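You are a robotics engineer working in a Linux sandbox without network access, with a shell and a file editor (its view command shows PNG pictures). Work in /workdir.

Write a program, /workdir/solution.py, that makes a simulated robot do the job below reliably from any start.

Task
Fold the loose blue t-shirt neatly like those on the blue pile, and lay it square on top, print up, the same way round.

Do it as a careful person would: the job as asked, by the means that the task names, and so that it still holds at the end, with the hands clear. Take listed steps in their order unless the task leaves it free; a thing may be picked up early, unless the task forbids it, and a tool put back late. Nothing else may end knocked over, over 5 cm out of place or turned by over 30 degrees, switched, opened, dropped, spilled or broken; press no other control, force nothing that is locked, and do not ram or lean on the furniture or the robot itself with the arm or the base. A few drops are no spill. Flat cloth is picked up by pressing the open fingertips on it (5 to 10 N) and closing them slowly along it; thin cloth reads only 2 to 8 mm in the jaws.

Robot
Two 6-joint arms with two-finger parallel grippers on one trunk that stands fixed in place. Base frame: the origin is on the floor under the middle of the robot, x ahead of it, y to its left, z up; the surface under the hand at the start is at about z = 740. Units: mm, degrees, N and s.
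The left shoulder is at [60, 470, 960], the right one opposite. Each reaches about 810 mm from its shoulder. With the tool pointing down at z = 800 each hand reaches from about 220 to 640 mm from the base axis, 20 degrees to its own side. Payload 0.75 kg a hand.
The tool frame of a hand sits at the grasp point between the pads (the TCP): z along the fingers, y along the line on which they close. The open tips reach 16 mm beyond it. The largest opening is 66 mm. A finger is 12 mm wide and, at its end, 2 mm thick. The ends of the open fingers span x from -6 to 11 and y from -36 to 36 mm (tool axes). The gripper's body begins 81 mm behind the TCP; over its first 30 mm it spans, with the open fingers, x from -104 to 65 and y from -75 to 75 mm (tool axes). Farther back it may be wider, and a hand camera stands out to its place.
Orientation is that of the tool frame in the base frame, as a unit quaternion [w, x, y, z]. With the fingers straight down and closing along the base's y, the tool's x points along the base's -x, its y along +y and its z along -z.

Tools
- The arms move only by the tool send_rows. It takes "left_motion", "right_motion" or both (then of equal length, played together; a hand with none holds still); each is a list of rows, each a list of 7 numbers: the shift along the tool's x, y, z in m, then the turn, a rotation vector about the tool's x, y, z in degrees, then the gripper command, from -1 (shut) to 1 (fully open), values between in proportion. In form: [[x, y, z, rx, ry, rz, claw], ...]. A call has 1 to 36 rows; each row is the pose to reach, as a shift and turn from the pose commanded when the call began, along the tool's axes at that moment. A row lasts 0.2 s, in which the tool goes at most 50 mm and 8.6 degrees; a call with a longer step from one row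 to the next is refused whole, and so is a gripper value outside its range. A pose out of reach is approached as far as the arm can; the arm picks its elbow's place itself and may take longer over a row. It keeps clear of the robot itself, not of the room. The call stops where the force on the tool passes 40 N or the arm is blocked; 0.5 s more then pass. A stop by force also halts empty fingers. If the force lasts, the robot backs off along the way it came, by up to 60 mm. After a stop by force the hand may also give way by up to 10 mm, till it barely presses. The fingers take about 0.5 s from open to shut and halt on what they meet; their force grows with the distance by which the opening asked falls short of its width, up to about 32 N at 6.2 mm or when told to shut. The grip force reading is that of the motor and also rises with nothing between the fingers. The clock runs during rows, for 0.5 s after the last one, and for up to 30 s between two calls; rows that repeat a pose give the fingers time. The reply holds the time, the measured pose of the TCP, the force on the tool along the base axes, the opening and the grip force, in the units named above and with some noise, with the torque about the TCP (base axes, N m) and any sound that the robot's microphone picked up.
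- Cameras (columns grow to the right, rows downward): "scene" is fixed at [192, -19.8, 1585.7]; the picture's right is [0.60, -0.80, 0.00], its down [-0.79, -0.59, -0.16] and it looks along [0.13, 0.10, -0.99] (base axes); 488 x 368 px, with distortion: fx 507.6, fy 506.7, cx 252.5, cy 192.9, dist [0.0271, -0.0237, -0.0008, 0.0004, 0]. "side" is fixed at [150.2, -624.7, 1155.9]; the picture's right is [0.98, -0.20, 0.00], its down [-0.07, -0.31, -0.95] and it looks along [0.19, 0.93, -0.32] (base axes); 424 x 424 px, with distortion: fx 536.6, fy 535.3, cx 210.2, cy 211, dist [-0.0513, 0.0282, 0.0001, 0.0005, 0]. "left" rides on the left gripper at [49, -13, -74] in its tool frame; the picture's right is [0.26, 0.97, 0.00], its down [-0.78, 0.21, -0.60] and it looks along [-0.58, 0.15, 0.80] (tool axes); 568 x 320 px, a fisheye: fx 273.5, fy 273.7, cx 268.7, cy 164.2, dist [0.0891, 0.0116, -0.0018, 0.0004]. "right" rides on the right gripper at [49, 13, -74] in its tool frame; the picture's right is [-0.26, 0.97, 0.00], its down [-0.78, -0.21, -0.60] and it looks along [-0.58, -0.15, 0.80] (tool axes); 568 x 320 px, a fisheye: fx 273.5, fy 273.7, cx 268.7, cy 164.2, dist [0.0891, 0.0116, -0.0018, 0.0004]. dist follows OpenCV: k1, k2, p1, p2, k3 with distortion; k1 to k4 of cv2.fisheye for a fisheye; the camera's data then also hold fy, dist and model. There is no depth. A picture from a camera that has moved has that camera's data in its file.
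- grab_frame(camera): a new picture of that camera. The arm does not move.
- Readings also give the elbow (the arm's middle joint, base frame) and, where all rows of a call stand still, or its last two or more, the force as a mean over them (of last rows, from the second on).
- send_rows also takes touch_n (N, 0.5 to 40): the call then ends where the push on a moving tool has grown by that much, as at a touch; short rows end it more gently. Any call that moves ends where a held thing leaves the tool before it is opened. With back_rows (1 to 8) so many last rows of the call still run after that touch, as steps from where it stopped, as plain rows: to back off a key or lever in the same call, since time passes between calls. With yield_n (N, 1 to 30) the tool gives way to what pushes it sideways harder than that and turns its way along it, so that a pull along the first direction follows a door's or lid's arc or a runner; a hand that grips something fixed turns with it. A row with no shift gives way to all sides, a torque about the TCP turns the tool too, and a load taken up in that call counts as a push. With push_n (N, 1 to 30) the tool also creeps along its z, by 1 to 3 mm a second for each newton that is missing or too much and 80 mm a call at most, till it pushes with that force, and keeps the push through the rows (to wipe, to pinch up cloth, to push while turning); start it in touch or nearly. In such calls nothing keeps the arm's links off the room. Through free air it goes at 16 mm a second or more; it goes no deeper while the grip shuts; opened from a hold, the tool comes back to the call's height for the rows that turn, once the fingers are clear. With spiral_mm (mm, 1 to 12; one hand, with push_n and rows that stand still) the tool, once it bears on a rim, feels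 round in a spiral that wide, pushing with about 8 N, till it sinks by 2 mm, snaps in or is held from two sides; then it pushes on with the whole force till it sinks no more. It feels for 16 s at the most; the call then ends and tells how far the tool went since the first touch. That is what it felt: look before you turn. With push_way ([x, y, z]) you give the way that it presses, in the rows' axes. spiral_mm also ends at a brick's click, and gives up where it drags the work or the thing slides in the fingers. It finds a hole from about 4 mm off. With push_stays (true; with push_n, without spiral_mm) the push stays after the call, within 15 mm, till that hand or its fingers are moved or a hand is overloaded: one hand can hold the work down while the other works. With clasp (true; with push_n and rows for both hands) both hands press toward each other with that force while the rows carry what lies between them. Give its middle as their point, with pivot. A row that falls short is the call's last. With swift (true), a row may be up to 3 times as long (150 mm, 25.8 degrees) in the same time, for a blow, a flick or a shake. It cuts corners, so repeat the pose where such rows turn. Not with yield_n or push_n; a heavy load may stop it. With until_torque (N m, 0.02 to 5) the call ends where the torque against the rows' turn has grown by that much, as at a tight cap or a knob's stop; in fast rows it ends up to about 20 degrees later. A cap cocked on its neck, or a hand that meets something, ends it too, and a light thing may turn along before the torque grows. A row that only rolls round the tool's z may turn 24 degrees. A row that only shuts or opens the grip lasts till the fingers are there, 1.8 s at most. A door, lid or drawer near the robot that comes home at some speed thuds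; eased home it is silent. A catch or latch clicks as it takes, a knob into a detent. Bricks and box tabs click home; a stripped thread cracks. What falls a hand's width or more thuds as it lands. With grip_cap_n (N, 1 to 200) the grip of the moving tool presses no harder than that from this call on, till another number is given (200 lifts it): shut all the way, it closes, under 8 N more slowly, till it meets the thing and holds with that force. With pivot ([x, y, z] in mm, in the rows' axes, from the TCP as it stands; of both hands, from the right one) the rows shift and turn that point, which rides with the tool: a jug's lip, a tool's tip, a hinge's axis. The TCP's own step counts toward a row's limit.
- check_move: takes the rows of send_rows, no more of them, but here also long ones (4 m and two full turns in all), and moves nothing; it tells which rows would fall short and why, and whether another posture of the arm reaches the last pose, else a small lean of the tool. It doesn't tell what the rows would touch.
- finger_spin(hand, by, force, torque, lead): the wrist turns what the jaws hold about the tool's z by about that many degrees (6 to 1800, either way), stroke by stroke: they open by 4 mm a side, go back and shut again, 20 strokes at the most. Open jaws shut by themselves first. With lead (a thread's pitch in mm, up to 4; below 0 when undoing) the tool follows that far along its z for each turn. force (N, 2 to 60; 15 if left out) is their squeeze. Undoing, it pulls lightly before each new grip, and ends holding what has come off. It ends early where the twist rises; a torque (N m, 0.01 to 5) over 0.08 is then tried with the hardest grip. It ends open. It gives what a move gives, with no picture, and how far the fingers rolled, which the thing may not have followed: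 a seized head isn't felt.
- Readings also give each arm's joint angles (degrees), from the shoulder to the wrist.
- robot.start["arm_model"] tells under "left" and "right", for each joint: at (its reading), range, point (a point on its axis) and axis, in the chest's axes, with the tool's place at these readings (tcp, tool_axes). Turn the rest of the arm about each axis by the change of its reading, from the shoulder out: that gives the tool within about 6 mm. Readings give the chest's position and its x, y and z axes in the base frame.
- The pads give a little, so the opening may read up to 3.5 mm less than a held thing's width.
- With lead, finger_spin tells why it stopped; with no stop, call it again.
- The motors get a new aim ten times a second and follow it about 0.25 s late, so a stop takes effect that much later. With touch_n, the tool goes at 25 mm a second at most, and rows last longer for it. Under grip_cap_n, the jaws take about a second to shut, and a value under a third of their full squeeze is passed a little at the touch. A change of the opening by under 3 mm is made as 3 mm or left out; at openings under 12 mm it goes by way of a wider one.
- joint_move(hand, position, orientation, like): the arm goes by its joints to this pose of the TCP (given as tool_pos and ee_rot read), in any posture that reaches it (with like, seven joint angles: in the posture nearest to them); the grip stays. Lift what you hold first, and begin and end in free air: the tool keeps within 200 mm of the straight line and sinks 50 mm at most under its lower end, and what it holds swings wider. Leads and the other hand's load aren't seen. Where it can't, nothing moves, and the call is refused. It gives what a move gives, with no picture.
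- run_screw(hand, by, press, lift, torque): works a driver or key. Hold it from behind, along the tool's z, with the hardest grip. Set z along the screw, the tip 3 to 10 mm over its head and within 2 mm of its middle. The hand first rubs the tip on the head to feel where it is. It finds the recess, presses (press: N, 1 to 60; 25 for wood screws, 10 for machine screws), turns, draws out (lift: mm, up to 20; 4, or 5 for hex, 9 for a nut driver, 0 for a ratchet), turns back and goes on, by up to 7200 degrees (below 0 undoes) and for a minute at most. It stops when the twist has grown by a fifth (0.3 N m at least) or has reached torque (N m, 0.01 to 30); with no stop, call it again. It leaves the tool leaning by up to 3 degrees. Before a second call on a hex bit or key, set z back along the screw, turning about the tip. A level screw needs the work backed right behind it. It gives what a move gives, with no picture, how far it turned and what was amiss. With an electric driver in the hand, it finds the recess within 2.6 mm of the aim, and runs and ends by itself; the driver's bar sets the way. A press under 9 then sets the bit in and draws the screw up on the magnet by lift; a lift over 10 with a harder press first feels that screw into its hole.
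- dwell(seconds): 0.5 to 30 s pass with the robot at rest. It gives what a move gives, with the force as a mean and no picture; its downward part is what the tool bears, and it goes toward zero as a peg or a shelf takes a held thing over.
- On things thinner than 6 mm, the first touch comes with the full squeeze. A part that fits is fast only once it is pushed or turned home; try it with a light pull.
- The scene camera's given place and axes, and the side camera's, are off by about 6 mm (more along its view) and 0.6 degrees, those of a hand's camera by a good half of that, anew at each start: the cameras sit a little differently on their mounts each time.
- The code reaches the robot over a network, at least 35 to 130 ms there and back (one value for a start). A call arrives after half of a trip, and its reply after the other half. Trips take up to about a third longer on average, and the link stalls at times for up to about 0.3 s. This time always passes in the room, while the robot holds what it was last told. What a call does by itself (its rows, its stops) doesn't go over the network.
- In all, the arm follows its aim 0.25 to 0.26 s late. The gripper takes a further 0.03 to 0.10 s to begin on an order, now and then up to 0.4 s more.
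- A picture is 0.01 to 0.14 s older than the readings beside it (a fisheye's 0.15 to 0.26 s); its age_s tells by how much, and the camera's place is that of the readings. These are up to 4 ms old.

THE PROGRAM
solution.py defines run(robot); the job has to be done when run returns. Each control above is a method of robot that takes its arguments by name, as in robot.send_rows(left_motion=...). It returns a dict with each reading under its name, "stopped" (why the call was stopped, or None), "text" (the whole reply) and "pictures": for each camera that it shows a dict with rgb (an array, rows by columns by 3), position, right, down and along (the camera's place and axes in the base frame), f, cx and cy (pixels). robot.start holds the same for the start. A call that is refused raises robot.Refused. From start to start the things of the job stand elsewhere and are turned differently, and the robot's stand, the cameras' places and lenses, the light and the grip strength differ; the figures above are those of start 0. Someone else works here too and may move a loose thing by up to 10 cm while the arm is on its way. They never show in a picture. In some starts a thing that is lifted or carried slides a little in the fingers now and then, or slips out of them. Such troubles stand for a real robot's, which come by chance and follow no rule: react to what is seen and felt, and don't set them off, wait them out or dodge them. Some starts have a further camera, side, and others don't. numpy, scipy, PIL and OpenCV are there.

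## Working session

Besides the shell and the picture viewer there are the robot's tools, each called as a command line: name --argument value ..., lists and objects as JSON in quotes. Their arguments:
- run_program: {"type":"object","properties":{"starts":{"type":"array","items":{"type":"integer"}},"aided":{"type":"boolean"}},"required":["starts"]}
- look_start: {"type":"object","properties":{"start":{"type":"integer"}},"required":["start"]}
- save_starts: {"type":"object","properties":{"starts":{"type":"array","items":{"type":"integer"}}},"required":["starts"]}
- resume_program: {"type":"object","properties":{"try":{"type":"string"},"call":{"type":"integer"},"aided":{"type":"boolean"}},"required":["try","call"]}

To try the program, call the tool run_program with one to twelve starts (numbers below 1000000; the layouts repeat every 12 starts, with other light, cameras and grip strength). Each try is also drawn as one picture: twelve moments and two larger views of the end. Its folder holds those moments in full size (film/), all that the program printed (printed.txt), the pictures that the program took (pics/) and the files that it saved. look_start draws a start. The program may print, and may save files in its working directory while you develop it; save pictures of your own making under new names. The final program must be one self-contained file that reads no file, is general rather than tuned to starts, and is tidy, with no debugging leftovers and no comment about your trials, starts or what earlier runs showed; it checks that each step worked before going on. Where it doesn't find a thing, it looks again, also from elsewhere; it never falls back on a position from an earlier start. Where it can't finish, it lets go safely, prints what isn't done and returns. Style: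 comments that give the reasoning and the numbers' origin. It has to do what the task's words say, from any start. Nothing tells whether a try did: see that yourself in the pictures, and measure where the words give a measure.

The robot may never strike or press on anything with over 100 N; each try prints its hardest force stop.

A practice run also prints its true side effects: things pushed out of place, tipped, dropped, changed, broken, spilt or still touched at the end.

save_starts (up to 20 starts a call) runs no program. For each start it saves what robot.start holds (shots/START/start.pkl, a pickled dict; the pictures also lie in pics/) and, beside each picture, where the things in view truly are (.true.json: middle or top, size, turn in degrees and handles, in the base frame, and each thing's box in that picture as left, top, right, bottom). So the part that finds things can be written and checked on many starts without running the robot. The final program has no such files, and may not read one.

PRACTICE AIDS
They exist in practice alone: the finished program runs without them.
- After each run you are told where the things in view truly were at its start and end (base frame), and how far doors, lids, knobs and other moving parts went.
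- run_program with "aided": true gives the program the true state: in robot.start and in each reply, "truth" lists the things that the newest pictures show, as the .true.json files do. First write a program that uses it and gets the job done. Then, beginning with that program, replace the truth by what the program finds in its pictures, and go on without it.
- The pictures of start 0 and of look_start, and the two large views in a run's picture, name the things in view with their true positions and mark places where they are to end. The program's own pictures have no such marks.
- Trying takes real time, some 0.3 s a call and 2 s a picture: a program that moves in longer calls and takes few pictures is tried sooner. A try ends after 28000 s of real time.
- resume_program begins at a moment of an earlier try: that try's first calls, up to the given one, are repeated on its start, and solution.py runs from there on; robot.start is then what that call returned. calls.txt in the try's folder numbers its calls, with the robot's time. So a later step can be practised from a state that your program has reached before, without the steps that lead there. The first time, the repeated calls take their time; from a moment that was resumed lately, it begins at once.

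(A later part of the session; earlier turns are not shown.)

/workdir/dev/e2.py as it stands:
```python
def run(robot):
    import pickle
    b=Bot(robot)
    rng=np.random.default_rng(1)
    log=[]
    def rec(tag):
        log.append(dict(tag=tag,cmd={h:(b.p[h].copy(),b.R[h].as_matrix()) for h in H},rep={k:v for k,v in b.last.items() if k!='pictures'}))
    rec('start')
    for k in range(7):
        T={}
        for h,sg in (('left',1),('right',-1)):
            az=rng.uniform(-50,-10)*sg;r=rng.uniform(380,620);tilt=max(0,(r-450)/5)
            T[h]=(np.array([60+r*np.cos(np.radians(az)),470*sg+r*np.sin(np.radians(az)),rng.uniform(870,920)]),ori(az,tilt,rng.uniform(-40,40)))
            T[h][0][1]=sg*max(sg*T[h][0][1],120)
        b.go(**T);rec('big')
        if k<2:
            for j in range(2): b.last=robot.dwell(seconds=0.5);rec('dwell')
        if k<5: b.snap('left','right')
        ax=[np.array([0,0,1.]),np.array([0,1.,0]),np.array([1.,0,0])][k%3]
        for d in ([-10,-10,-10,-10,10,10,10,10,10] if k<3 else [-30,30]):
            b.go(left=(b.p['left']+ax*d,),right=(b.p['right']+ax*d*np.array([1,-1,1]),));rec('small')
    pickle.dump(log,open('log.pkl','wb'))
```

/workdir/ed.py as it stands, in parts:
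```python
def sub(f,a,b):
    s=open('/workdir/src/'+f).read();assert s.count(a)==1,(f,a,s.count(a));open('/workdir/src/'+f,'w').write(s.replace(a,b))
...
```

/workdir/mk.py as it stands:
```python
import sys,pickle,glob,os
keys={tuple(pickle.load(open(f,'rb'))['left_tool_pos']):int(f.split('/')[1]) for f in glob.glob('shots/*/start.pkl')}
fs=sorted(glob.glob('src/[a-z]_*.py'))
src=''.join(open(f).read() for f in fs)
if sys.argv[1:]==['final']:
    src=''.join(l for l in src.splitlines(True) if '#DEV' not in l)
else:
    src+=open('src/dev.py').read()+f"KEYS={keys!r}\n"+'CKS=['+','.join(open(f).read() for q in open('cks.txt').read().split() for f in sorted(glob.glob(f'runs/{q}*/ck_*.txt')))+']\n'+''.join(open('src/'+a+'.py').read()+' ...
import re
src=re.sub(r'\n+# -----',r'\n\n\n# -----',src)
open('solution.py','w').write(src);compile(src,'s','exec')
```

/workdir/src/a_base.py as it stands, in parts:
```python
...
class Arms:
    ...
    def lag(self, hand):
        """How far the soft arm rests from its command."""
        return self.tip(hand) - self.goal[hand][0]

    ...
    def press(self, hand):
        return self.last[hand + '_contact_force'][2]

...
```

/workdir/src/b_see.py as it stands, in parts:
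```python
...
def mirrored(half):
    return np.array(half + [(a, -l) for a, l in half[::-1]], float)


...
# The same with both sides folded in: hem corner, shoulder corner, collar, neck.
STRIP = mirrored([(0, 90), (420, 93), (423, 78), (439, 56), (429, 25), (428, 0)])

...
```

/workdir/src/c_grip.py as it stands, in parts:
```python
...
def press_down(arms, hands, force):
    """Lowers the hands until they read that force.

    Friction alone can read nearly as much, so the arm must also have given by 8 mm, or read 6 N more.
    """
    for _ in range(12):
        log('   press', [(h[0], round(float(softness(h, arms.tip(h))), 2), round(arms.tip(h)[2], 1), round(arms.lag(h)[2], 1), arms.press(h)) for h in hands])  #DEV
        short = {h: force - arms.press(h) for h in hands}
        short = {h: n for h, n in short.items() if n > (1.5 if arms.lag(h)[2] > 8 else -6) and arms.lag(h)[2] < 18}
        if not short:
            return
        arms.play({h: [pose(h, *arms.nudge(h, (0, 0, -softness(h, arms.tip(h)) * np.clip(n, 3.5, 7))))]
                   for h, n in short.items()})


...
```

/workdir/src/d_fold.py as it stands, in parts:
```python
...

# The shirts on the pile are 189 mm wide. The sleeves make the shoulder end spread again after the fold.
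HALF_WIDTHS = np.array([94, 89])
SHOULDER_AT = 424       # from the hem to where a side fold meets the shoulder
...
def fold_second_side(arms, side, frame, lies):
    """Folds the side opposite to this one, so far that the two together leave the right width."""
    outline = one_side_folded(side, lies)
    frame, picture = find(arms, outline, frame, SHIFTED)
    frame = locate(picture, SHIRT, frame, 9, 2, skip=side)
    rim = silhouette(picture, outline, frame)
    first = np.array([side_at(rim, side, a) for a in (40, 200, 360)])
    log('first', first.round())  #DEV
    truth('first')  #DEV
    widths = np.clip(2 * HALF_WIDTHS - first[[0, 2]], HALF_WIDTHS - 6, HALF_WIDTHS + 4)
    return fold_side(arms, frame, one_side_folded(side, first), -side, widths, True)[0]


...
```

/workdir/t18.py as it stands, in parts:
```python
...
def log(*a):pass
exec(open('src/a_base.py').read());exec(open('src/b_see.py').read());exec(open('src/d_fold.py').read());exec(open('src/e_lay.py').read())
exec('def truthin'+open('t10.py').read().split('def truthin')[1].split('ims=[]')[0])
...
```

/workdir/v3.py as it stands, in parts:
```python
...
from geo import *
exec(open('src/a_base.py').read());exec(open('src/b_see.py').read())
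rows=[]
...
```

```bash
cd /workdir && cp -r src dev/src_083 && python - <<'E'
from ed import *
sub('d_fold.py','''# The shirts on the pile are 189 mm wide. The sleeves make the shoulder end spread again after the fold.
HALF_WIDTHS = np.array([94, 89])''','''# Half the width at the hem and at the shoulder. The shirts on the pile are 189 mm wide; towing fans the
# halves out by a few millimetres, and the sleeves make the shoulder end spread again after the fold.
HALF_WIDTHS = np.array([91, 84])''')
sub('d_fold.py','HALF_WIDTHS - 6, HALF_WIDTHS + 4)','HALF_WIDTHS - (5, 2), HALF_WIDTHS + 4)')
sub('b_see.py','STRIP = mirrored([(0, 90), (420, 93), (423, 78)','STRIP = mirrored([(0, 87), (420, 89), (423, 78)')
E
grep -n "press" runs/083_start*/log.txt | tail -80 | cut -c1-150; ls runs | tail -10; cat t22.py
```

```text
runs/083_start131/log.txt:4:   press [('l', 0.99, np.float64(741.1), np.float64(7.5), 10.5)]
runs/083_start131/log.txt:5:   press [('l', 0.99, np.float64(741.2), np.float64(11.1), 15.9)]
runs/083_start131/log.txt:27:   press [('r', 1.0, np.float64(741.9), np.float64(5.0), 4.1)]
runs/083_start131/log.txt:28:   press [('r', 1.01, np.float64(741.1), np.float64(11.2), 10.8)]
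runs/083_start131/log.txt:32:   press [('r', 1.01, np.float64(741.0), np.float64(7.0), 9.8)]
runs/083_start131/log.txt:33:   press [('r', 1.01, np.float64(740.8), np.float64(10.3), 12.5)]
runs/083_start131/log.txt:59:   press [('l', 0.78, np.float64(745.6), np.float64(7.1), 12.2)]
runs/083_start131/log.txt:60:   press [('l', 0.78, np.float64(745.1), np.float64(9.3), 15.7)]
runs/083_start131/log.txt:72:   press [('l', 1.1, np.float64(747.1), np.float64(10.8), 9.2), ('r', 1.1, np.float64(746.4), np.float64(10.1), 9.0)]
runs/083_start131/log.txt:73:   press [('l', 1.1, np.float64(746.8), np.float64(14.3), 12.0), ('r', 1.1, np.float64(746.2), np.float64(13.8), 11.6)]
runs/083_start131/log.txt:107:   press [('l', 1.09, np.float64(742.4), np.float64(6.1), 5.2)]
runs/083_start131/log.txt:108:   press [('l', 1.1, np.float64(741.1), np.float64(12.2), 12.1)]
runs/083_start131/log.txt:131:   press [('l', 0.83, np.float64(743.9), np.float64(5.6), 7.2)]
runs/083_start131/log.txt:132:   press [('l', 0.83, np.float64(742.8), np.float64(8.5), 14.2)]
runs/083_start131/log.txt:150:   press [('l', 0.47, np.float64(813.9), np.float64(3.2), 4.4)]
runs/083_start131/log.txt:151:   press [('l', 0.47, np.float64(810.6), np.float64(3.2), 4.5)]
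runs/083_start131/log.txt:152:   press [('l', 0.47, np.float64(807.2), np.float64(3.1), 5.0)]
runs/083_start131/log.txt:153:   press [('l', 0.47, np.float64(805.3), np.float64(4.5), 6.3)]
runs/083_start131/log.txt:154:   press [('l', 0.47, np.float64(803.8), np.float64(5.7), 16.1)]
runs/083_start131/log.txt:155:   press [('l', 0.47, np.float64(803.4), np.float64(7.0), 22.7)]
runs/083_start131/log.txt:168:   press [('l', 0.41, np.float64(814.0), np.float64(2.9), 4.9)]
runs/083_start131/log.txt:169:   press [('l', 0.41, np.float64(811.8), np.float64(3.6), 4.8)]
runs/083_start131/log.txt:170:   press [('l', 0.41, np.float64(808.7), np.float64(3.4), 5.3)]
runs/083_start131/log.txt:171:   press [('l', 0.42, np.float64(806.3), np.float64(3.8), 5.4)]
runs/083_start131/log.txt:172:   press [('l', 0.42, np.float64(804.3), np.float64(4.5), 14.1)]
runs/083_start131/log.txt:173:   press [('l', 0.42, np.float64(804.0), np.float64(5.7), 17.5)]
runs/083_start131/log.txt:174:   press [('l', 0.42, np.float64(803.3), np.float64(6.5), 26.2)]
runs/083_start55/log.txt:3:   press [('l', 0.99, np.float64(742.9), np.float64(5.9), 3.2)]
runs/083_start55/log.txt:4:   press [('l', 0.99, np.float64(741.5), np.float64(11.4), 13.2)]
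runs/083_start55/log.txt:31:   press [('r', 1.01, np.float64(743.9), np.float64(7.0), 4.0)]
runs/083_start55/log.txt:32:   press [('r', 1.01, np.float64(742.9), np.float64(13.0), 13.0)]
runs/083_start55/log.txt:53:   press [('l', 0.78, np.float64(744.4), np.float64(5.8), 9.0)]
runs/083_start55/log.txt:54:   press [('l', 0.78, np.float64(744.0), np.float64(8.1), 14.4)]
runs/083_start55/log.txt:66:   press [('l', 1.1, np.float64(750.9), np.float64(14.6), 13.6), ('r', 1.1, np.float64(746.8), np.float64(10.5), 9.6)]
runs/083_start55/log.txt:67:   press [('l', 1.1, np.float64(750.8), np.float64(14.5), 14.7), ('r', 1.1, np.float64(746.7), np.float64(14.3), 11.8)]
runs/083_start55/log.txt:100:   press [('l', 1.1, np.float64(741.7), np.float64(5.4), 4.8)]
runs/083_start55/log.txt:101:   press [('l', 1.1, np.float64(741.1), np.float64(12.5), 12.5)]
runs/083_start55/log.txt:126:   press [('l', 0.94, np.float64(745.6), np.float64(8.2), 8.7)]
runs/083_start55/log.txt:127:   press [('l', 0.94, np.float64(744.7), np.float64(10.6), 12.7)]
runs/083_start55/log.txt:145:   press [('l', 0.52, np.float64(813.8), np.float64(3.5), 3.9)]
runs/083_start55/log.txt:146:   press [('l', 0.52, np.float64(810.4), np.float64(3.7), 4.4)]
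runs/083_start55/log.txt:147:   press [('l', 0.52, np.float64(807.1), np.float64(4.1), 6.0)]
runs/083_start55/log.txt:148:   press [('l', 0.53, np.float64(805.5), np.float64(5.7), 15.3)]
runs/083_start55/log.txt:149:   press [('l', 0.53, np.float64(805.0), np.float64(7.0), 22.5)]
runs/083_start55/log.txt:162:   press [('l', 0.48, np.float64(814.0), np.float64(3.4), 4.2)]
runs/083_start55/log.txt:163:   press [('l', 0.48, np.float64(810.6), np.float64(3.3), 6.0)]
runs/083_start55/log.txt:164:   press [('l', 0.48, np.float64(808.3), np.float64(3.9), 5.3)]
runs/083_start55/log.txt:165:   press [('l', 0.48, np.float64(805.8), np.float64(4.6), 9.0)]
runs/083_start55/log.txt:166:   press [('l', 0.48, np.float64(805.3), np.float64(5.8), 13.8)]
runs/083_start55/log.txt:167:   press [('l', 0.48, np.float64(804.8), np.float64(7.0), 22.4)]
runs/083_start64/log.txt:3:   press [('l', 1.0, np.float64(742.4), np.float64(5.4), 4.8)]
runs/083_start64/log.txt:4:   press [('l', 1.0, np.float64(741.8), np.float64(11.8), 13.9)]
runs/083_start64/log.txt:8:   press [('l', 1.0, np.float64(742.0), np.float64(7.3), 11.5)]
runs/083_start64/log.txt:9:   press [('l', 1.01, np.float64(741.8), np.float64(10.6), 14.2)]
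runs/083_start64/log.txt:26:   press [('r', 1.05, np.float64(743.1), np.float64(6.5), 3.9)]
runs/083_start64/log.txt:27:   press [('r', 1.05, np.float64(740.1), np.float64(10.8), 11.4)]
runs/083_start64/log.txt:53:   press [('l', 0.77, np.float64(750.1), np.float64(11.5), 16.9)]
runs/083_start64/log.txt:65:   press [('l', 1.1, np.float64(746.5), np.float64(10.2), 9.4), ('r', 1.1, np.float64(745.3), np.float64(9.0), 9.6)]
runs/083_start64/log.txt:66:   press [('l', 1.1, np.float64(746.3), np.float64(13.8), 11.9), ('r', 1.1, np.float64(745.1), np.float64(12.7), 11.8)]
runs/083_start64/log.txt:99:   press [('l', 1.05, np.float64(747.2), np.float64(10.6), 8.3)]
runs/083_start64/log.txt:100:   press [('l', 1.05, np.float64(746.7), np.float64(14.0), 13.7)]
runs/083_start64/log.txt:124:   press [('l', 0.74, np.float64(744.6), np.float64(5.8), 8.7)]
runs/083_start64/log.txt:125:   press [('l', 0.74, np.float64(744.6), np.float64(8.4), 14.6)]
runs/083_start64/log.txt:144:   press [('l', 0.43, np.float64(814.0), np.float64(3.0), 4.1)]
runs/083_start64/log.txt:145:   press [('l', 0.43, np.float64(810.9), np.float64(2.8), 4.7)]
runs/083_start64/log.txt:146:   press [('l', 0.42, np.float64(808.0), np.float64(2.9), 4.8)]
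runs/083_start64/log.txt:147:   press [('l', 0.42, np.float64(804.0), np.float64(1.9), 6.5)]
runs/083_start64/log.txt:148:   press [('l', 0.43, np.float64(802.1), np.float64(2.3), 10.7)]
runs/083_start64/log.txt:149:   press [('l', 0.42, np.float64(800.9), np.float64(2.6), 10.9)]
runs/083_start64/log.txt:150:   press [('l', 0.43, np.float64(799.4), np.float64(2.6), 15.5)]
runs/083_start64/log.txt:151:   press [('l', 0.43, np.float64(799.0), np.float64(3.7), 21.7)]
runs/083_start64/log.txt:164:   press [('l', 0.4, np.float64(812.6), np.float64(1.4), 3.9)]
runs/083_start64/log.txt:165:   press [('l', 0.4, np.float64(809.7), np.float64(1.3), 4.9)]
runs/083_start64/log.txt:166:   press [('l', 0.4, np.float64(807.6), np.float64(2.0), 5.7)]
runs/083_start64/log.txt:167:   press [('l', 0.4, np.float64(805.0), np.float64(1.9), 5.0)]
runs/083_start64/log.txt:168:   press [('l', 0.4, np.float64(802.3), np.float64(2.0), 7.7)]
runs/083_start64/log.txt:169:   press [('l', 0.4, np.float64(801.0), np.float64(2.4), 10.1)]
runs/083_start64/log.txt:170:   press [('l', 0.4, np.float64(800.5), np.float64(3.3), 13.9)]
runs/083_start64/log.txt:171:   press [('l', 0.4, np.float64(800.0), np.float64(4.3), 14.5)]
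runs/083_start64/log.txt:172:   press [('l', 0.4, np.float64(799.4), np.float64(5.1), 21.2)]
081_start120
082_start124
083_start120
083_start121
083_start123
083_start124
083_start128
083_start131
083_start55
083_start64
# widths of the packet (truth corners) through the stages, and extents on the pile
import glob,numpy as np,re,sys,ast
exec(open('src/a_base.py').read())
E=[]
for r in sorted(sum((glob.glob('runs/%s*'%q) for q in sys.argv[1].split(',')),[])):
    L=open(r+'/log.txt').read()
    if 'TRUTH end' not in L:continue
    row=[]
    for tag in ('half','pivot','over','end'):
        m=re.findall(r'TRUTH %s (.*)'%tag,L)
        if not m:row+=[np.nan]*2;continue
        T=ast.literal_eval(m[-1]);c=np.array(T['corners'],float);n=np.array(T['neck'],float)
        c=c[np.argsort(np.linalg.norm(c[:,:2]-n[:2],axis=1))]
        row+=[np.linalg.norm((c[2]-c[3])[:2]),np.linalg.norm((c[0]-c[1])[:2])]
    x,y,h=map(float,re.findall(r'PILE end \[(\S+), (\S+), \S+ (\S+)',L)[-1]);F=Frame((x,y),h).moved(-114.5,0)
    c=F.local(c);row+=[c[:,1].min(),c[:,1].max(),np.ptp(c[:,1]),c[:,0].min(),F.local(n)[0]]
    E.append(row);print(r[5:].ljust(12),np.round(row))
print('near/far width at half, pivot, over, end; lmin lmax span amin neck');print(np.nanmean(E,0).round());print(np.nanstd(E,0).round())
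```

```bash
cd /workdir && python - <<'E'
from ed import *
sub('c_grip.py','''    Friction alone can read nearly as much, so the arm must also have given by 8 mm, or read 6 N more.
    """
    for _ in range(12):
''','''    Friction alone can read nearly as much. So the arm must also have given by 8 mm, or the reading
    have grown by 7 N on the way down; failing both, it must come to 6 N more.
    """
    first = {h: arms.press(h) for h in hands}
    for _ in range(12):
''')
sub('c_grip.py','''        short = {h: force - arms.press(h) for h in hands}
        short = {h: n for h, n in short.items() if n > (1.5 if arms.lag(h)[2] > 8 else -6) and arms.lag(h)[2] < 18}
''','''        borne = {h: arms.lag(h)[2] > 8 or arms.press(h) > first[h] + 7 for h in hands}
        short = {h: force - arms.press(h) for h in hands}
        short = {h: n for h, n in short.items() if n > (1.5 if borne[h] else -6) and arms.lag(h)[2] < 18}
''')
E
python mk.py x3
```

```text
(no output)
```

run_program --starts '[122,125,126,129,130,127,50,57]' --aided true

```text
start 122: the program ran to its end; ended at 208 s after 148 calls; force stops 1, the hardest at 40 N; side effects: none; picture: runs/084_start122/film.png
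truly, at the start (base frame, mm): blue t-shirt middle [458.0, 93.0, 742.0], its own corners (two of the hem, then the upper outer ends) [[243.0, -95.0, 742.0], [212.0, 237.0, 742.0], [549.0, 355.0, 743.0], [596.0, -148.0, 743.0]], the middle of its top edge [660.0, 112.0, 742.0], 100% lying open; folded blue t-shirt middle [398.0, 500.0, 792.0], turned -115.0 degrees; folded blue t-shirt middle [405.0, 496.0, 771.0], turned -113.0 degrees; folded blue t-shirt middle [401.0, 506.0, 750.0], turned -116.0 degrees
truly, at the end (base frame, mm): blue t-shirt middle [384.0, 509.0, 816.0], its own corners (two of the hem, then the upper outer ends) [[489.0, 527.0, 813.0], [441.0, 403.0, 808.0], [429.0, 530.0, 812.0], [386.0, 494.0, 807.0]], the middle of its top edge [485.0, 460.0, 809.0], 27% lying open; folded blue t-shirt middle [393.0, 502.0, 792.0], turned -114.0 degrees; folded blue t-shirt middle [400.0, 497.0, 771.0], turned -113.0 degrees; folded blue t-shirt middle [397.0, 506.0, 750.0], turned -115.0 degrees

start 125: the program ran to its end; ended at 202 s after 131 calls; force stops 1, the hardest at 40 N; side effects: none; picture: runs/084_start125/film.png
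truly, at the start (base frame, mm): blue t-shirt middle [446.0, -66.0, 742.0], its own corners (two of the hem, then the upper outer ends) [[228.0, -250.0, 742.0], [202.0, 82.0, 742.0], [540.0, 195.0, 743.0], [580.0, -308.0, 743.0]], the middle of its top edge [648.0, -50.0, 742.0], 100% lying open; folded blue t-shirt middle [394.0, 393.0, 792.0], turned -90.0 degrees; folded blue t-shirt middle [407.0, 392.0, 771.0], turned -89.0 degrees
truly, at the end (base frame, mm): blue t-shirt middle [390.0, 399.0, 817.0], its own corners (two of the hem, then the upper outer ends) [[481.0, 464.0, 808.0], [466.0, 313.0, 808.0], [402.0, 397.0, 807.0], [417.0, 367.0, 822.0]], the middle of its top edge [502.0, 394.0, 804.0], 25% lying open; folded blue t-shirt middle [394.0, 393.0, 792.0], turned -90.0 degrees; folded blue t-shirt middle [407.0, 392.0, 771.0], turned -89.0 degrees; folded blue t-shirt middle [399.0, 396.0, 750.0], turned -92.0 degrees

start 126: the program ran to its end; ended at 204 s after 136 calls; force stops 0; side effects: none; picture: runs/084_start126/film.png
truly, at the start (base frame, mm): blue t-shirt middle [444.0, -66.0, 742.0], its own corners (two of the hem, then the upper outer ends) [[216.0, -238.0, 742.0], [209.0, 95.0, 742.0], [553.0, 189.0, 743.0], [565.0, -316.0, 743.0]], the middle of its top edge [647.0, -62.0, 742.0], 100% lying open
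truly, at the end (base frame, mm): blue t-shirt middle [391.0, 493.0, 815.0], its own corners (two of the hem, then the upper outer ends) [[457.0, 592.0, 810.0], [497.0, 452.0, 807.0], [405.0, 505.0, 807.0], [431.0, 478.0, 812.0]], the middle of its top edge [493.0, 536.0, 804.0], 27% lying open; folded blue t-shirt middle [398.0, 495.0, 792.0], turned -70.0 degrees; folded blue t-shirt middle [409.0, 496.0, 771.0], turned -69.0 degrees; folded blue t-shirt middle [402.0, 501.0, 750.0], turned -72.0 degrees

start 129: the program ran to its end; ended at 206 s after 130 calls; force stops 0; side effects: none; picture: runs/084_start129/film.png
truly, at the start (base frame, mm): blue t-shirt middle [451.0, 53.0, 742.0], its own corners (two of the hem, then the upper outer ends) [[223.0, -119.0, 742.0], [216.0, 214.0, 742.0], [560.0, 308.0, 743.0], [572.0, -197.0, 742.0]], the middle of its top edge [654.0, 57.0, 742.0], 100% lying open; folded blue t-shirt middle [388.0, 442.0, 792.0], turned -79.0 degrees; folded blue t-shirt middle [400.0, 447.0, 771.0], turned -77.0 degrees; folded blue t-shirt middle [393.0, 452.0, 750.0], turned -80.0 degrees
truly, at the end (base frame, mm): blue t-shirt middle [378.0, 441.0, 815.0], its own corners (two of the hem, then the upper outer ends) [[452.0, 532.0, 809.0], [483.0, 402.0, 808.0], [416.0, 475.0, 815.0], [393.0, 445.0, 807.0]], the middle of its top edge [483.0, 471.0, 806.0], 28% lying open; folded blue t-shirt middle [390.0, 442.0, 792.0], turned -78.0 degrees; folded blue t-shirt middle [401.0, 447.0, 771.0], turned -77.0 degrees; folded blue t-shirt middle [394.0, 452.0, 750.0], turned -80.0 degrees

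start 130: the program ran to its end; ended at 218 s after 151 calls; force stops 0; side effects: none; picture: runs/084_start130/film.png
truly, at the start (base frame, mm): blue t-shirt middle [460.0, 68.0, 742.0], its own corners (two of the hem, then the upper outer ends) [[231.0, -102.0, 742.0], [226.0, 231.0, 742.0], [569.0, 321.0, 742.0], [579.0, -183.0, 743.0]], the middle of its top edge [663.0, 71.0, 742.0], 100% lying open; folded blue t-shirt middle [371.0, 412.0, 792.0], turned -70.0 degrees; folded blue t-shirt middle [382.0, 411.0, 771.0], turned -68.0 degrees; folded blue t-shirt middle [374.0, 416.0, 750.0], turned -71.0 degrees
truly, at the end (base frame, mm): blue t-shirt middle [355.0, 410.0, 815.0], its own corners (two of the hem, then the upper outer ends) [[411.0, 510.0, 809.0], [465.0, 374.0, 808.0], [373.0, 452.0, 811.0], [376.0, 403.0, 807.0]], the middle of its top edge [458.0, 452.0, 804.0], 27% lying open; folded blue t-shirt middle [372.0, 411.0, 792.0], turned -69.0 degrees; folded blue t-shirt middle [383.0, 411.0, 771.0], turned -68.0 degrees; folded blue t-shirt middle [375.0, 416.0, 750.0], turned -71.0 degrees

start 127: the program ran to its end; ended at 195 s after 132 calls; force stops 0; side effects: none; picture: runs/084_start127/film.png
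truly, at the start (base frame, mm): blue t-shirt middle [430.0, 40.0, 742.0], its own corners (two of the hem, then the upper outer ends) [[189.0, -111.0, 742.0], [210.0, 221.0, 742.0], [561.0, 285.0, 743.0], [528.0, -219.0, 743.0]], the middle of its top edge [633.0, 28.0, 742.0], 100% lying open; folded blue t-shirt middle [377.0, 409.0, 792.0], turned -80.0 degrees; folded blue t-shirt middle [389.0, 415.0, 771.0], turned -79.0 degrees; folded blue t-shirt middle [382.0, 419.0, 750.0], turned -82.0 degrees
truly, at the end (base frame, mm): blue t-shirt middle [365.0, 410.0, 815.0], its own corners (two of the hem, then the upper outer ends) [[450.0, 489.0, 809.0], [467.0, 345.0, 808.0], [394.0, 470.0, 824.0], [373.0, 409.0, 807.0]], the middle of its top edge [470.0, 430.0, 807.0], 27% lying open; folded blue t-shirt middle [377.0, 409.0, 792.0], turned -80.0 degrees; folded blue t-shirt middle [389.0, 415.0, 771.0], turned -79.0 degrees; folded blue t-shirt middle [382.0, 419.0, 750.0], turned -82.0 degrees

start 50: the program ran to its end; ended at 195 s after 133 calls; force stops 0; side effects: none; picture: runs/084_start50/film.png
truly, at the start (base frame, mm): blue t-shirt middle [458.0, 93.0, 742.0], its own corners (two of the hem, then the upper outer ends) [[243.0, -95.0, 742.0], [212.0, 237.0, 742.0], [549.0, 355.0, 743.0], [596.0, -148.0, 743.0]], the middle of its top edge [660.0, 112.0, 742.0], 100% lying open; folded blue t-shirt middle [398.0, 500.0, 792.0], turned -115.0 degrees
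truly, at the end (base frame, mm): blue t-shirt middle [393.0, 500.0, 816.0], its own corners (two of the hem, then the upper outer ends) [[497.0, 523.0, 809.0], [456.0, 395.0, 808.0], [419.0, 486.0, 816.0], [402.0, 482.0, 807.0]], the middle of its top edge [489.0, 463.0, 810.0], 28% lying open; folded blue t-shirt middle [398.0, 500.0, 792.0], turned -114.0 degrees; folded blue t-shirt middle [405.0, 496.0, 771.0], turned -113.0 degrees; folded blue t-shirt middle [401.0, 506.0, 750.0], turned -116.0 degrees

start 57: the program ran to its end; ended at 216 s after 140 calls; force stops 0; side effects: none; picture: runs/084_start57/film.png
truly, at the start (base frame, mm): blue t-shirt middle [451.0, 53.0, 742.0], its own corners (two of the hem, then the upper outer ends) [[223.0, -119.0, 742.0], [216.0, 214.0, 742.0], [560.0, 308.0, 743.0], [572.0, -197.0, 742.0]], the middle of its top edge [654.0, 57.0, 742.0], 100% lying open; folded blue t-shirt middle [388.0, 442.0, 792.0], turned -79.0 degrees; folded blue t-shirt middle [400.0, 447.0, 771.0], turned -77.0 degrees; folded blue t-shirt middle [393.0, 452.0, 750.0], turned -80.0 degrees
truly, at the end (base frame, mm): blue t-shirt middle [373.0, 440.0, 816.0], its own corners (two of the hem, then the upper outer ends) [[446.0, 527.0, 809.0], [477.0, 387.0, 808.0], [401.0, 483.0, 815.0], [374.0, 445.0, 814.0]], the middle of its top edge [480.0, 456.0, 804.0], 26% lying open; folded blue t-shirt middle [388.0, 442.0, 792.0], turned -78.0 degrees; folded blue t-shirt middle [400.0, 447.0, 771.0], turned -77.0 degrees; folded blue t-shirt middle [394.0, 452.0, 750.0], turned -80.0 degrees
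```

```bash
cd /workdir; python t21.py 084; python t22.py 084; grep -n -E "STOP|MISS|TROUBLE|SHORT|REBASE" runs/084*/log.txt | cut -c1-420; cat runs/084*/printed.txt | grep -v "^ " | grep -i "not " | head; python e2.py 084 4 2
```

```text
084_start122 T(59 -1|251 2) M(51 -4|0) 
      l5 pull -22. 3. P(28 -1|1) M(28 -10|-3) T(38 -4|236 3) 
      l10 pull -28. 6. P(0 -3|0) STOPP M(-8 -4|-2) T(5 -1|202 -1) drag [-5.  2.  1.] corners l [-90.  88. -93.  90.] top 846
084_start125 T(70 7|261 3) M(63 7|-5) 
      l0 pull -35. -3. P(28 3|-2) M(20 -3|-3) T(32 -2|230 4) 
      l5 pull -20. 0. P(0 -3|-1) STOPP TROUB M(-1 9|0) T(11 13|210 4) drag [0. 0. 0.] corners l [-58.  84. -87.  94.] top 851
084_start126 T(74 2|264 3) M(58 5|2) 
      l-5 pull -30. -3. P(28 2|2) M(27 1|2) T(44 0|239 5) 
      l-5 pull -27. 0. P(0 1|0) M(-5 -1|1) T(14 -2|203 -1) drag [0. 0. 0.] corners l [-90.  86. -96.  93.] top 842
084_start127 T(63 6|254 7) M(57 4|-4) 
      l0 pull -29. -3. P(28 0|-2) M(22 -5|1) T(32 -1|220 4) 
      l5 pull -22. 6. P(0 2|0) M(-7 1|0) T(6 1|200 -2) drag [0. 0. 0.] corners l [-82.  84. -94.  90.] top 842
084_start129 T(66 0|261 0) M(58 1|-5) 
      l5 pull -30. 0. P(28 1|-2) M(25 -2|-2) T(34 -2|233 3) 
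      l0 pull -25. 0. P(0 -2|-2) M(-5 -3|1) T(3 -3|201 4) drag [2. 0. 1.] corners l [-93.  86. -92. 100.] top 843
084_start130 T(71 1|261 18) M(63 0|13) 
      l-10 pull -35. 0. P(28 1|6) M(25 -1|6) T(31 0|227 13) 
      l-15 pull -26. 0. P(0 0|0) M(-8 -1|7) T(1 -2|192 6) drag [ 1. -1.  1.] corners l [-85.  81. -90. 101.] top 843
084_start50  T(47 1|244 -16) M(43 0|-15) 
      l20 pull -15. 0. P(28 -1|-9) M(29 -4|-9) T(36 -4|234 -9) 
      l25 pull -30. 6. P(0 2|0) M(0 -3|-9) T(11 -2|207 -7) drag [0. 0. 1.] corners l [ -92.   88. -102.   88.] top 849
084_start57  T(65 -7|259 -2) M(56 -5|-6) 
      l10 pull -28. 3. P(28 -2|-2) M(22 -5|-5) T(30 -7|223 2) 
      l20 pull -22. 6. P(0 1|0) M(-8 -1|-2) T(1 -4|193 2) drag [0. 0. 1.] corners l [-87.  80. -90.  94.] top 844
[  6.5   0.  201.2   0.5] [4.6 5.1 5.8 3.8]
084_start122 [184. 193.  nan  nan 180. 190. 177. 182. -93.  90. 182.   4. 216.]
084_start125 [177. 166.  nan  nan 171. 176. 143. 181. -87.  94. 181.   2. 222.]
084_start126 [190. 177.  nan  nan 178. 170. 176. 188. -96.  93. 188.  11. 218.]
084_start127 [175. 178.  nan  nan 174. 180. 167. 185. -94.  90. 185.   5. 210.]
084_start129 [189. 177.  nan  nan 186. 191. 179. 192. -93. 100. 193.  -2. 211.]
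084_start130 [177. 163.  nan  nan 171. 179. 167. 192. -90. 101. 192.  -5. 209.]
084_start50  [ 187.  180.   nan   nan  187.  184.  180.  190. -102.   88.  190.   10.
  213.]
084_start57  [176. 152.  nan  nan 172. 162. 167. 184. -90.  94. 184.  -0. 207.]
near/far width at half, pivot, over, end; lmin lmax span amin neck
[182. 173.  nan  nan 177. 179. 169. 187. -93.  94. 187.   3. 213.]
[ 6. 12. nan nan  6.  9. 11.  4.  4.  4.  4.  5.  5.]
runs/084_start122/log.txt:179:STOPPED stopped in row 1 (left hand): the force on the tool passed its limit at 40 N (the readings are from after the stop); the commanded pose is now the measured one time_s: 189.5 ; left_tool_pos: [323.9, 542.5, 816.9] ; left_ee_rot: [0.028, -0.545, 0.837, -0.04] ; left_contact_force: [-3.4, -0.8, 4.8] ; left_torque: [-0.02, -0.34, 0.14] ; left_gripper_width: 41.1 ; left_grasp_force: 1
runs/084_start122/log.txt:180:STOP in shut
runs/084_start125/log.txt:165:STOPPED stopped in row 1 (left hand): the force on the tool passed its limit at 40 N (the readings are from after the stop); the commanded pose is now the measured one time_s: 186.7 ; left_tool_pos: [304.1, 395.9, 823.1] ; left_ee_rot: [-0.022, 0.716, -0.697, 0.035] ; left_contact_force: [-1.9, 0.0, 0.2] ; left_torque: [-0.15, -0.27, 0.08] ; left_gripper_width: 46.1 ; left_grasp_force: 0
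runs/084_start125/log.txt:166:TROUBLE a move was stopped: stopped in row 1 (left hand): the force on the tool passed its limit at 40 N (the readings are from after the stop); the commanded pose is now the measured one
runs/084_start50/log.txt:92:REBASE right [ -2.   5. -10.] 2.0892030277120064
084_start50 drag [0. 0.] 1 corners [[12, -92], [10, 88], [210, -102], [204, 88]] yaw 1 hem [[196, 61], [210, -72]] neck [213.   3.] top 849
084_start57 drag [0. 0.] 1 corners [[0, -87], [3, 80], [195, -90], [192, 94]] yaw -1 hem [[189, 71], [190, -72]] neck [207.  -5.] top 844
084_start122 drag [-5. -0.] 1 corners [[4, -90], [7, 88], [204, -93], [200, 90]] yaw -1 hem [[192, 62], [199, -71]] neck [216.  -1.] top 846
084_start125 drag [0. 0.] 0 corners [[2, -58], [20, 84], [212, -87], [208, 94]] yaw -7 hem [[202, 71], [186, -80]] neck [222.   1.] top 851
084_start126 drag [0. 0.] 0 corners [[18, -90], [11, 86], [202, -96], [205, 93]] yaw 2 hem [[203, 71], [193, -74]] neck [218.   6.] top 842
084_start127 drag [0. 0.] 0 corners [[6, -82], [5, 84], [199, -94], [201, 90]] yaw 0 hem [[200, 66], [192, -79]] neck [210.   5.] top 842
084_start129 drag [ 2. -0.] 1 corners [[8, -93], [-2, 86], [205, -92], [197, 100]] yaw 3 hem [[194, 75], [197, -58]] neck [211.   9.] top 843
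084_start130 drag [ 1. -1.] 1 corners [[7, -85], [-5, 81], [197, -90], [188, 101]] yaw 4 hem [[186, 78], [188, -68]] neck [209.   7.] top 843/workdir/t22.py:18: RuntimeWarning: Mean of empty slice
  print('near/far width at half, pivot, over, end; lmin lmax span amin neck');print(np.nanmean(E,0).round());print(np.nanstd(E,0).round())
numpy/lib/_nanfunctions_impl.py:2015: RuntimeWarning: Degrees of freedom <= 0 for slice.
  var = nanvar(a, axis=axis, dtype=dtype, out=out, ddof=ddof,
```

View /workdir/m.png

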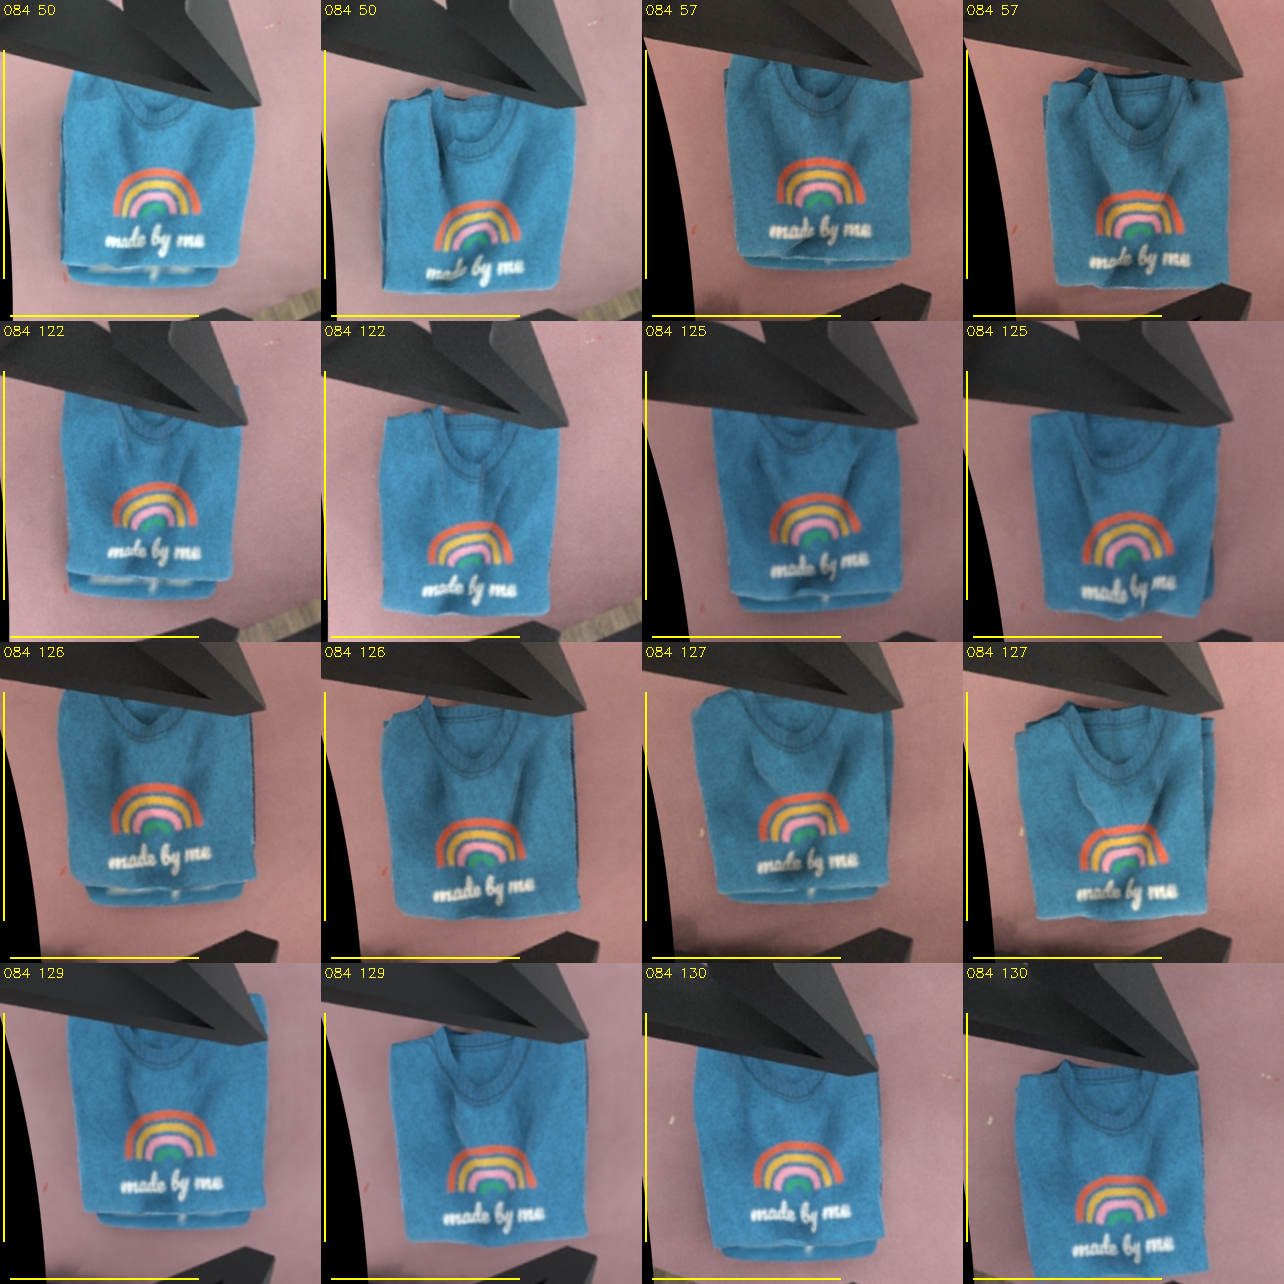

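```bash
cd /workdir && sed -n 150,200p runs/084_start122/log.txt | cut -c1-260 | grep -v TRUTH; echo; sed -n 138,185p runs/084_start125/log.txt | cut -c1-260 | grep -v TRUTH
```

```text
  look left [-9. -3.] -4 0.97 lag [ 2. -2.  3.] tilt 0.0 az 90.0 rise 0
draw 5 [-22.   3.   0.] plan (array([28., -1.]), 0.7)
  look left [ 7. -3.] -6 0.99 lag [ 3. -0.  5.] tilt 0.0 az 90.0 rise 0
   press [('l', 0.56, np.float64(812.9), np.float64(2.8), 5.1)]
   press [('l', 0.56, np.float64(808.9), np.float64(2.6), 6.2)]
   press [('l', 0.56, np.float64(805.9), np.float64(2.9), 5.2)]
   press [('l', 0.56, np.float64(803.6), np.float64(4.4), 6.1)]
   press [('l', 0.56, np.float64(800.7), np.float64(4.8), 10.5)]
   press [('l', 0.56, np.float64(800.1), np.float64(6.2), 19.5)]
down t 171.9 | l [340. 532. 794.] e[ 6. -2.  6.] F[-2.  0. 20.] w46.3
  miss left [-1.  2.]
shut t 174.6 | l [340. 532. 796.] e[13. -4.  8.] F[ 3. -1. 18.] w3.9
drawn t 176.4 | l [331. 540. 814.] e[ 4. -4. -2.] F[10.  1. -3.] w3.4
rainbow 0.61 (array([ 87., -14.]), 2.0)
  print [ 28. -18.] 2
lies [ 28. -10.] 2.0 [26. 25. 31. 33.]
MARK laid 20
PILE laid [398.0, 500.0, 792.0] -24.0
draw 10 [-28.   6.   0.] plan (array([-0., -3.]), 0.6)
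  look left [ 7. -3.] -8 0.98 lag [4. 0. 3.] tilt 0.0 az 90.0 rise 0
   press [('l', 0.52, np.float64(812.5), np.float64(2.1), 4.7)]
   press [('l', 0.52, np.float64(809.1), np.float64(2.4), 5.2)]
   press [('l', 0.52, np.float64(806.9), np.float64(3.7), 3.9)]
   press [('l', 0.52, np.float64(803.7), np.float64(4.2), 7.8)]
   press [('l', 0.52, np.float64(802.1), np.float64(4.8), 7.4)]
   press [('l', 0.53, np.float64(800.5), np.float64(5.6), 15.7)]
down t 188.7 | l [318. 541. 795.] e[ 6. -1.  6.] F[-2.  1. 16.] w47.3
  miss left [-0.  2.]
STOPPED stopped in row 1 (left hand): the force on the tool passed its limit at 40 N (the readings are from after the stop); the commanded pose is now the measured one time_s: 189.5 ; left_tool_pos: [323.9, 542.5, 816.9] ; left_ee_rot: [0.028, -0.545, 0.837, -
STOP in shut
  look left [-7.  3.] -6 0.96 lag [2. 2. 3.] tilt 0.0 az 90.0 rise -14
   press [('l', 0.51, np.float64(802.2), np.float64(5.4), 22.1)]
down t 194.8 | l [312. 543. 797.] e[4. 3. 5.] F[-5. -0. 22.] w45.0
  miss left [0. 0.]
shut t 197.6 | l [312. 543. 801.] e[6. 1. 4.] F[ 4. -0.  7.] w3.1
drawn t 199.4 | l [298. 560. 816.] e[ 1. -1. -2.] F[ 9.  2. -4.] w3.1
rainbow 0.59 (array([ 51., -10.]), 3.0)
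  print [ -8. -16.] 3
lies [-8. -4.] 0.4 [10.  9.  8.  9.]
MARK laid 20
PILE laid [393.0, 502.0, 792.0] -24.0
MARK end 20
PILE end [393.0, 502.0, 792.0] -24.0

  print [62.  2.] -2
MARK over 19
PILE over [394.0, 393.0, 792.0] 0.0
over lies [63.  7.] -3.7
  look left [ 1. -3.] 0 0.98 lag [ 2. -5.  4.] tilt 0.0 az 90.0 rise 0
draw 0 [-35.  -3.   0.] plan (array([28.,  3.]), -1.6)
  look left [0. 0.] 2 0.98 lag [ 1. -4.  6.] tilt 0.0 az 90.0 rise 0
   press [('l', 0.57, np.float64(813.5), np.float64(3.5), 4.7)]
   press [('l', 0.57, np.float64(809.9), np.float64(3.9), 4.5)]
   press [('l', 0.57, np.float64(805.7), np.float64(3.6), 5.7)]
   press [('l', 0.57, np.float64(803.7), np.float64(5.2), 13.1)]
down t 170.2 | l [346. 406. 798.] e[ 3. -6.  5.] F[-0.  0. 13.] w45.6
  miss left [-0.  1.]
shut t 173.8 | l [346. 406. 799.] e[ 9. -6.  7.] F[ 2.  1. 11.] w3.5
drawn t 175.6 | l [320. 396. 818.] e[ 1. -4. -2.] F[10. -2. -4.] w3.4
rainbow 0.76 (array([82., -6.]), 3.0)
  print [ 21. -14.] 3
lies [20. -3.] -0.1 [21. 21. 20. 20.]
MARK laid 19
PILE laid [394.0, 393.0, 792.0] 0.0
draw 5 [-20.   0.   0.] plan (array([ 0., -3.]), 0.4)
  look left [-1. -0.] 0 0.92 lag [ 1. -3.  2.] tilt 0.0 az 90.0 rise 0
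   press [('l', 0.49, np.float64(813.2), np.float64(2.6), 4.3)]
   press [('l', 0.49, np.float64(810.0), np.float64(2.9), 4.8)]
   press [('l', 0.49, np.float64(807.7), np.float64(4.1), 7.5)]
STOPPED stopped in row 1 (left hand): the force on the tool passed its limit at 40 N (the readings are from after the stop); the commanded pose is now the measured one time_s: 186.7 ; left_tool_pos: [304.1, 395.9, 823.1] ; left_ee_rot: [-0.022, 0.716, -0.697, 
TROUBLE a move was stopped: stopped in row 1 (left hand): the force on the tool passed its limit at 40 N (the readings are from after the stop); the commanded pose is now the measured one
rainbow 0.83 (array([62.,  4.]), 0.0)
  print [-0. -0.] 0
lies [-1.  9.] -2.6 [ 9.  4.  5. 10.]
MARK laid 19
PILE laid [394.0, 393.0, 792.0] 0.0
MARK end 19
PILE end [394.0, 393.0, 792.0] 0.0
```

```bash
cd /workdir && tail -22 runs/084_start125/calls.txt | cut -c1-260; ls runs/084_start125/pics | tail -12; ls runs/084_start125/film; grep -n "TRUTH" runs/084_start125/log.txt | tail -4 | cut -c1-700; cat src/dev.py; cat src/r1.py src/x4.py
```

```text
110 166.2 s grab_frame
111 167.7 s send_rows
112 168.5 s send_rows
113 169.3 s send_rows
114 170.2 s send_rows
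115 172.4 s send_rows
116 173.8 s send_rows
117 175.6 s send_rows
118 177.8 s send_rows
119 179.8 s send_rows
120 179.9 s grab_frame
121 182.7 s send_rows
122 182.7 s grab_frame
123 184.2 s send_rows
124 185.0 s send_rows
125 185.8 s send_rows
126 186.7 s send_rows
127 188.3 s send_rows
128 192.3 s send_rows
129 196.8 s send_rows
130 196.9 s grab_frame
131 201.5 s send_rows
123_left.json
123_left.png
125_left.json
125_left.png
127_left.json
127_left.png
139_left.json
139_left.png
141_left.json
141_left.png
150_left.json
150_left.png
00_0s.png
01_17s.png
02_23s.png
03_38s.png
04_51s.png
05_64s.png
06_79s.png
07_92s.png
08_112s.png
09_139s.png
10_162s.png
11_202s.png
141:TRUTH over {'corners': [[342, 315, 824], [546, 308, 797], [535, 484, 801], [358, 485, 805]], 'top_z': 849, 'own_corners': [[515, 462, 784], [509, 317, 786], [449, 395, 807], [469, 366, 823]], 'neck': [528, 396, 773]}
159:TRUTH laid {'corners': [[310, 309, 824], [518, 308, 826], [500, 485, 812], [313, 474, 806]], 'top_z': 843, 'own_corners': [[496, 463, 807], [494, 314, 806], [418, 390, 807], [435, 362, 822]], 'neck': [513, 396, 797]}
172:TRUTH laid {'corners': [[491, 306, 830], [488, 487, 826], [299, 477, 821], [282, 335, 819]], 'top_z': 851, 'own_corners': [[481, 464, 808], [466, 313, 808], [402, 397, 807], [417, 367, 822]], 'neck': [502, 394, 804]}
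175:TRUTH end {'corners': [[491, 306, 830], [488, 487, 826], [299, 477, 821], [282, 335, 819]], 'top_z': 851, 'own_corners': [[481, 464, 808], [466, 313, 808], [402, 397, 807], [417, 367, 822]], 'neck': [502, 394, 804]}

def log(*a):
    with open('log.txt','a') as f: print(*a,file=f)
def show(arms,tag,hs=HANDS):
    l=arms.last
    log(tag,'t',l['time_s'],*[f"| {h[0]} {arms.goal[h][0].round(0)} e{arms.lag(h).round(0)} F{np.round(l[h+'_contact_force'])} w{l[h+'_gripper_width']}" for h in hs])
TRUTH={};N=[0]
def dev_picture(rep):
    N[0]+='scene' in rep['pictures']
    for t in rep.get('truth',[]):
        if t['name']=='blue t-shirt':TRUTH['shirt']=t
        elif t['centre'][2]>785:TRUTH['pile']=t
def truth(tag):
    log('MARK',tag,N[0])
    if 'pile' in TRUTH and tag in('bare','pile','pivot','over','laid','end','end2'):log('PILE',tag,TRUTH['pile']['centre'],TRUTH['pile']['yaw']+90)
    if 'shirt' in TRUTH:log('TRUTH',tag,{k:(np.round(v).astype(int).tolist()) for k,v in TRUTH['shirt'].items() if k in('corners','top_z','own_corners','neck')})
def which(robot):
    p=np.array(robot.start['left_tool_pos']);return KEYS[min(KEYS,key=lambda k:np.linalg.norm(p-k))]
MARK=[None]
def freeze(o):
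    if isinstance(o,Frame):return ('F',o.origin[:2].tolist(),o.heading)
    if isinstance(o,Spot):return ('S',freeze(o.__dict__))
    if isinstance(o,Rot):return ('R',o.as_quat().tolist())
    if isinstance(o,np.ndarray):return ('A',o.tolist())
    if isinstance(o,dict):return ('D',{k:freeze(v) for k,v in o.items()})
    if isinstance(o,(list,tuple)):return ('L',[freeze(v) for v in o])
    return ('V',o.item() if isinstance(o,np.generic) else o)
def thaw(t):
    k,v=t[:2]
    if k=='F':return Frame(v,t[2])
    if k=='S':s=Spot.__new__(Spot);s.__dict__.update(thaw(v));return s
    return {'R':lambda:Rot.from_quat(v),'A':lambda:np.array(v),'D':lambda:{a:thaw(b) for a,b in v.items()},'L':lambda:[thaw(b) for b in v],'V':lambda:v}[k]()
CALLS=[0]
def count(robot):
    class W:
        start=robot.start;Refused=robot.Refused
        def __getattr__(s,n):CALLS[0]+=1;return getattr(robot,n)
    return W()
def check(name,arms,*args):
    open('ck_%s.txt'%name,'w').write(repr(freeze([name,CALLS[0],arms.goal,arms.scene_error,args,TRUTH,arms.last['time_s'],arms.last['left_tool_pos']])));log('CHECK',name,CALLS[0])
PROBE=False
def probe_tow(arms,pile,grip,tips,travel,picks):
    k=[i for i in picks if pile.local(tips[i])[1]<-150];P=lambda i:pose('left',tips[i],posture(travel[i]-90+grip.azimuth),spare=35)
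    arms.play({'left':[P(i) for i in k]})
    for i in picks[len(k):]:
        arms.play({'left':[P(i)]});rep=arms.robot.grab_frame(camera='side');dev_picture(rep)
        log('PROBE',pile.local(tips[i]).round(),round(tips[i][2]-PILE_TOP),[(t['centre'],t.get('yaw')) for t in rep['truth'] if t['name']!='blue t-shirt'][:1])
    return picks[-1:]
STOP=False
def restore(robot):
    cks=[thaw(c) for c in CKS]
    name,calls,goal,err,args,tr,t,pos=min(cks,key=lambda c:abs(c[6]-robot.start['time_s'])+np.linalg.norm(np.array(c[7])-robot.start['left_tool_pos']))
    arms=Arms(robot);arms.goal={h:tuple(g) for h,g in goal.items()};arms.scene_error=err;TRUTH.update(tr);truth('pile')
    MARK[0]=args[-1];CALLS[0]=calls;arms.robot=count(robot)
    log('RESUME',name,calls,t,robot.start['time_s'])
    return arms,name,args
def run(robot):
    arms,name,args=restore(robot)
    try:
        if name=='tow':
            frame,pile,mark=args;pile,view,seen=persist(arms,tow_onto,frame,pile)
        elif name=='held':
            grip,pile,view,seen,mark=args;tow_held(arms,grip,pile,view,seen)
        else:pile,view,seen,mark=args
        if name!='square':check('square',arms,pile,view,seen,mark)
        if STOP:
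            lies=on_pile(arms,view,seen,mark);truth('over');log('over lies', lies.origin[:2].round(), round(lies.heading, 1));truth('end');return
        draw_square(arms,pile,view,seen,mark)
    except Trouble as t:print(t)
PROBE=True;STOP=True
CLIMB=[(-150,-37),(-130,10),(-110,45),(-85,75),(-55,105),(-25,120)]
SETTLE=[(-70,118),(-42,92),(-18,58),(0,18)]
```

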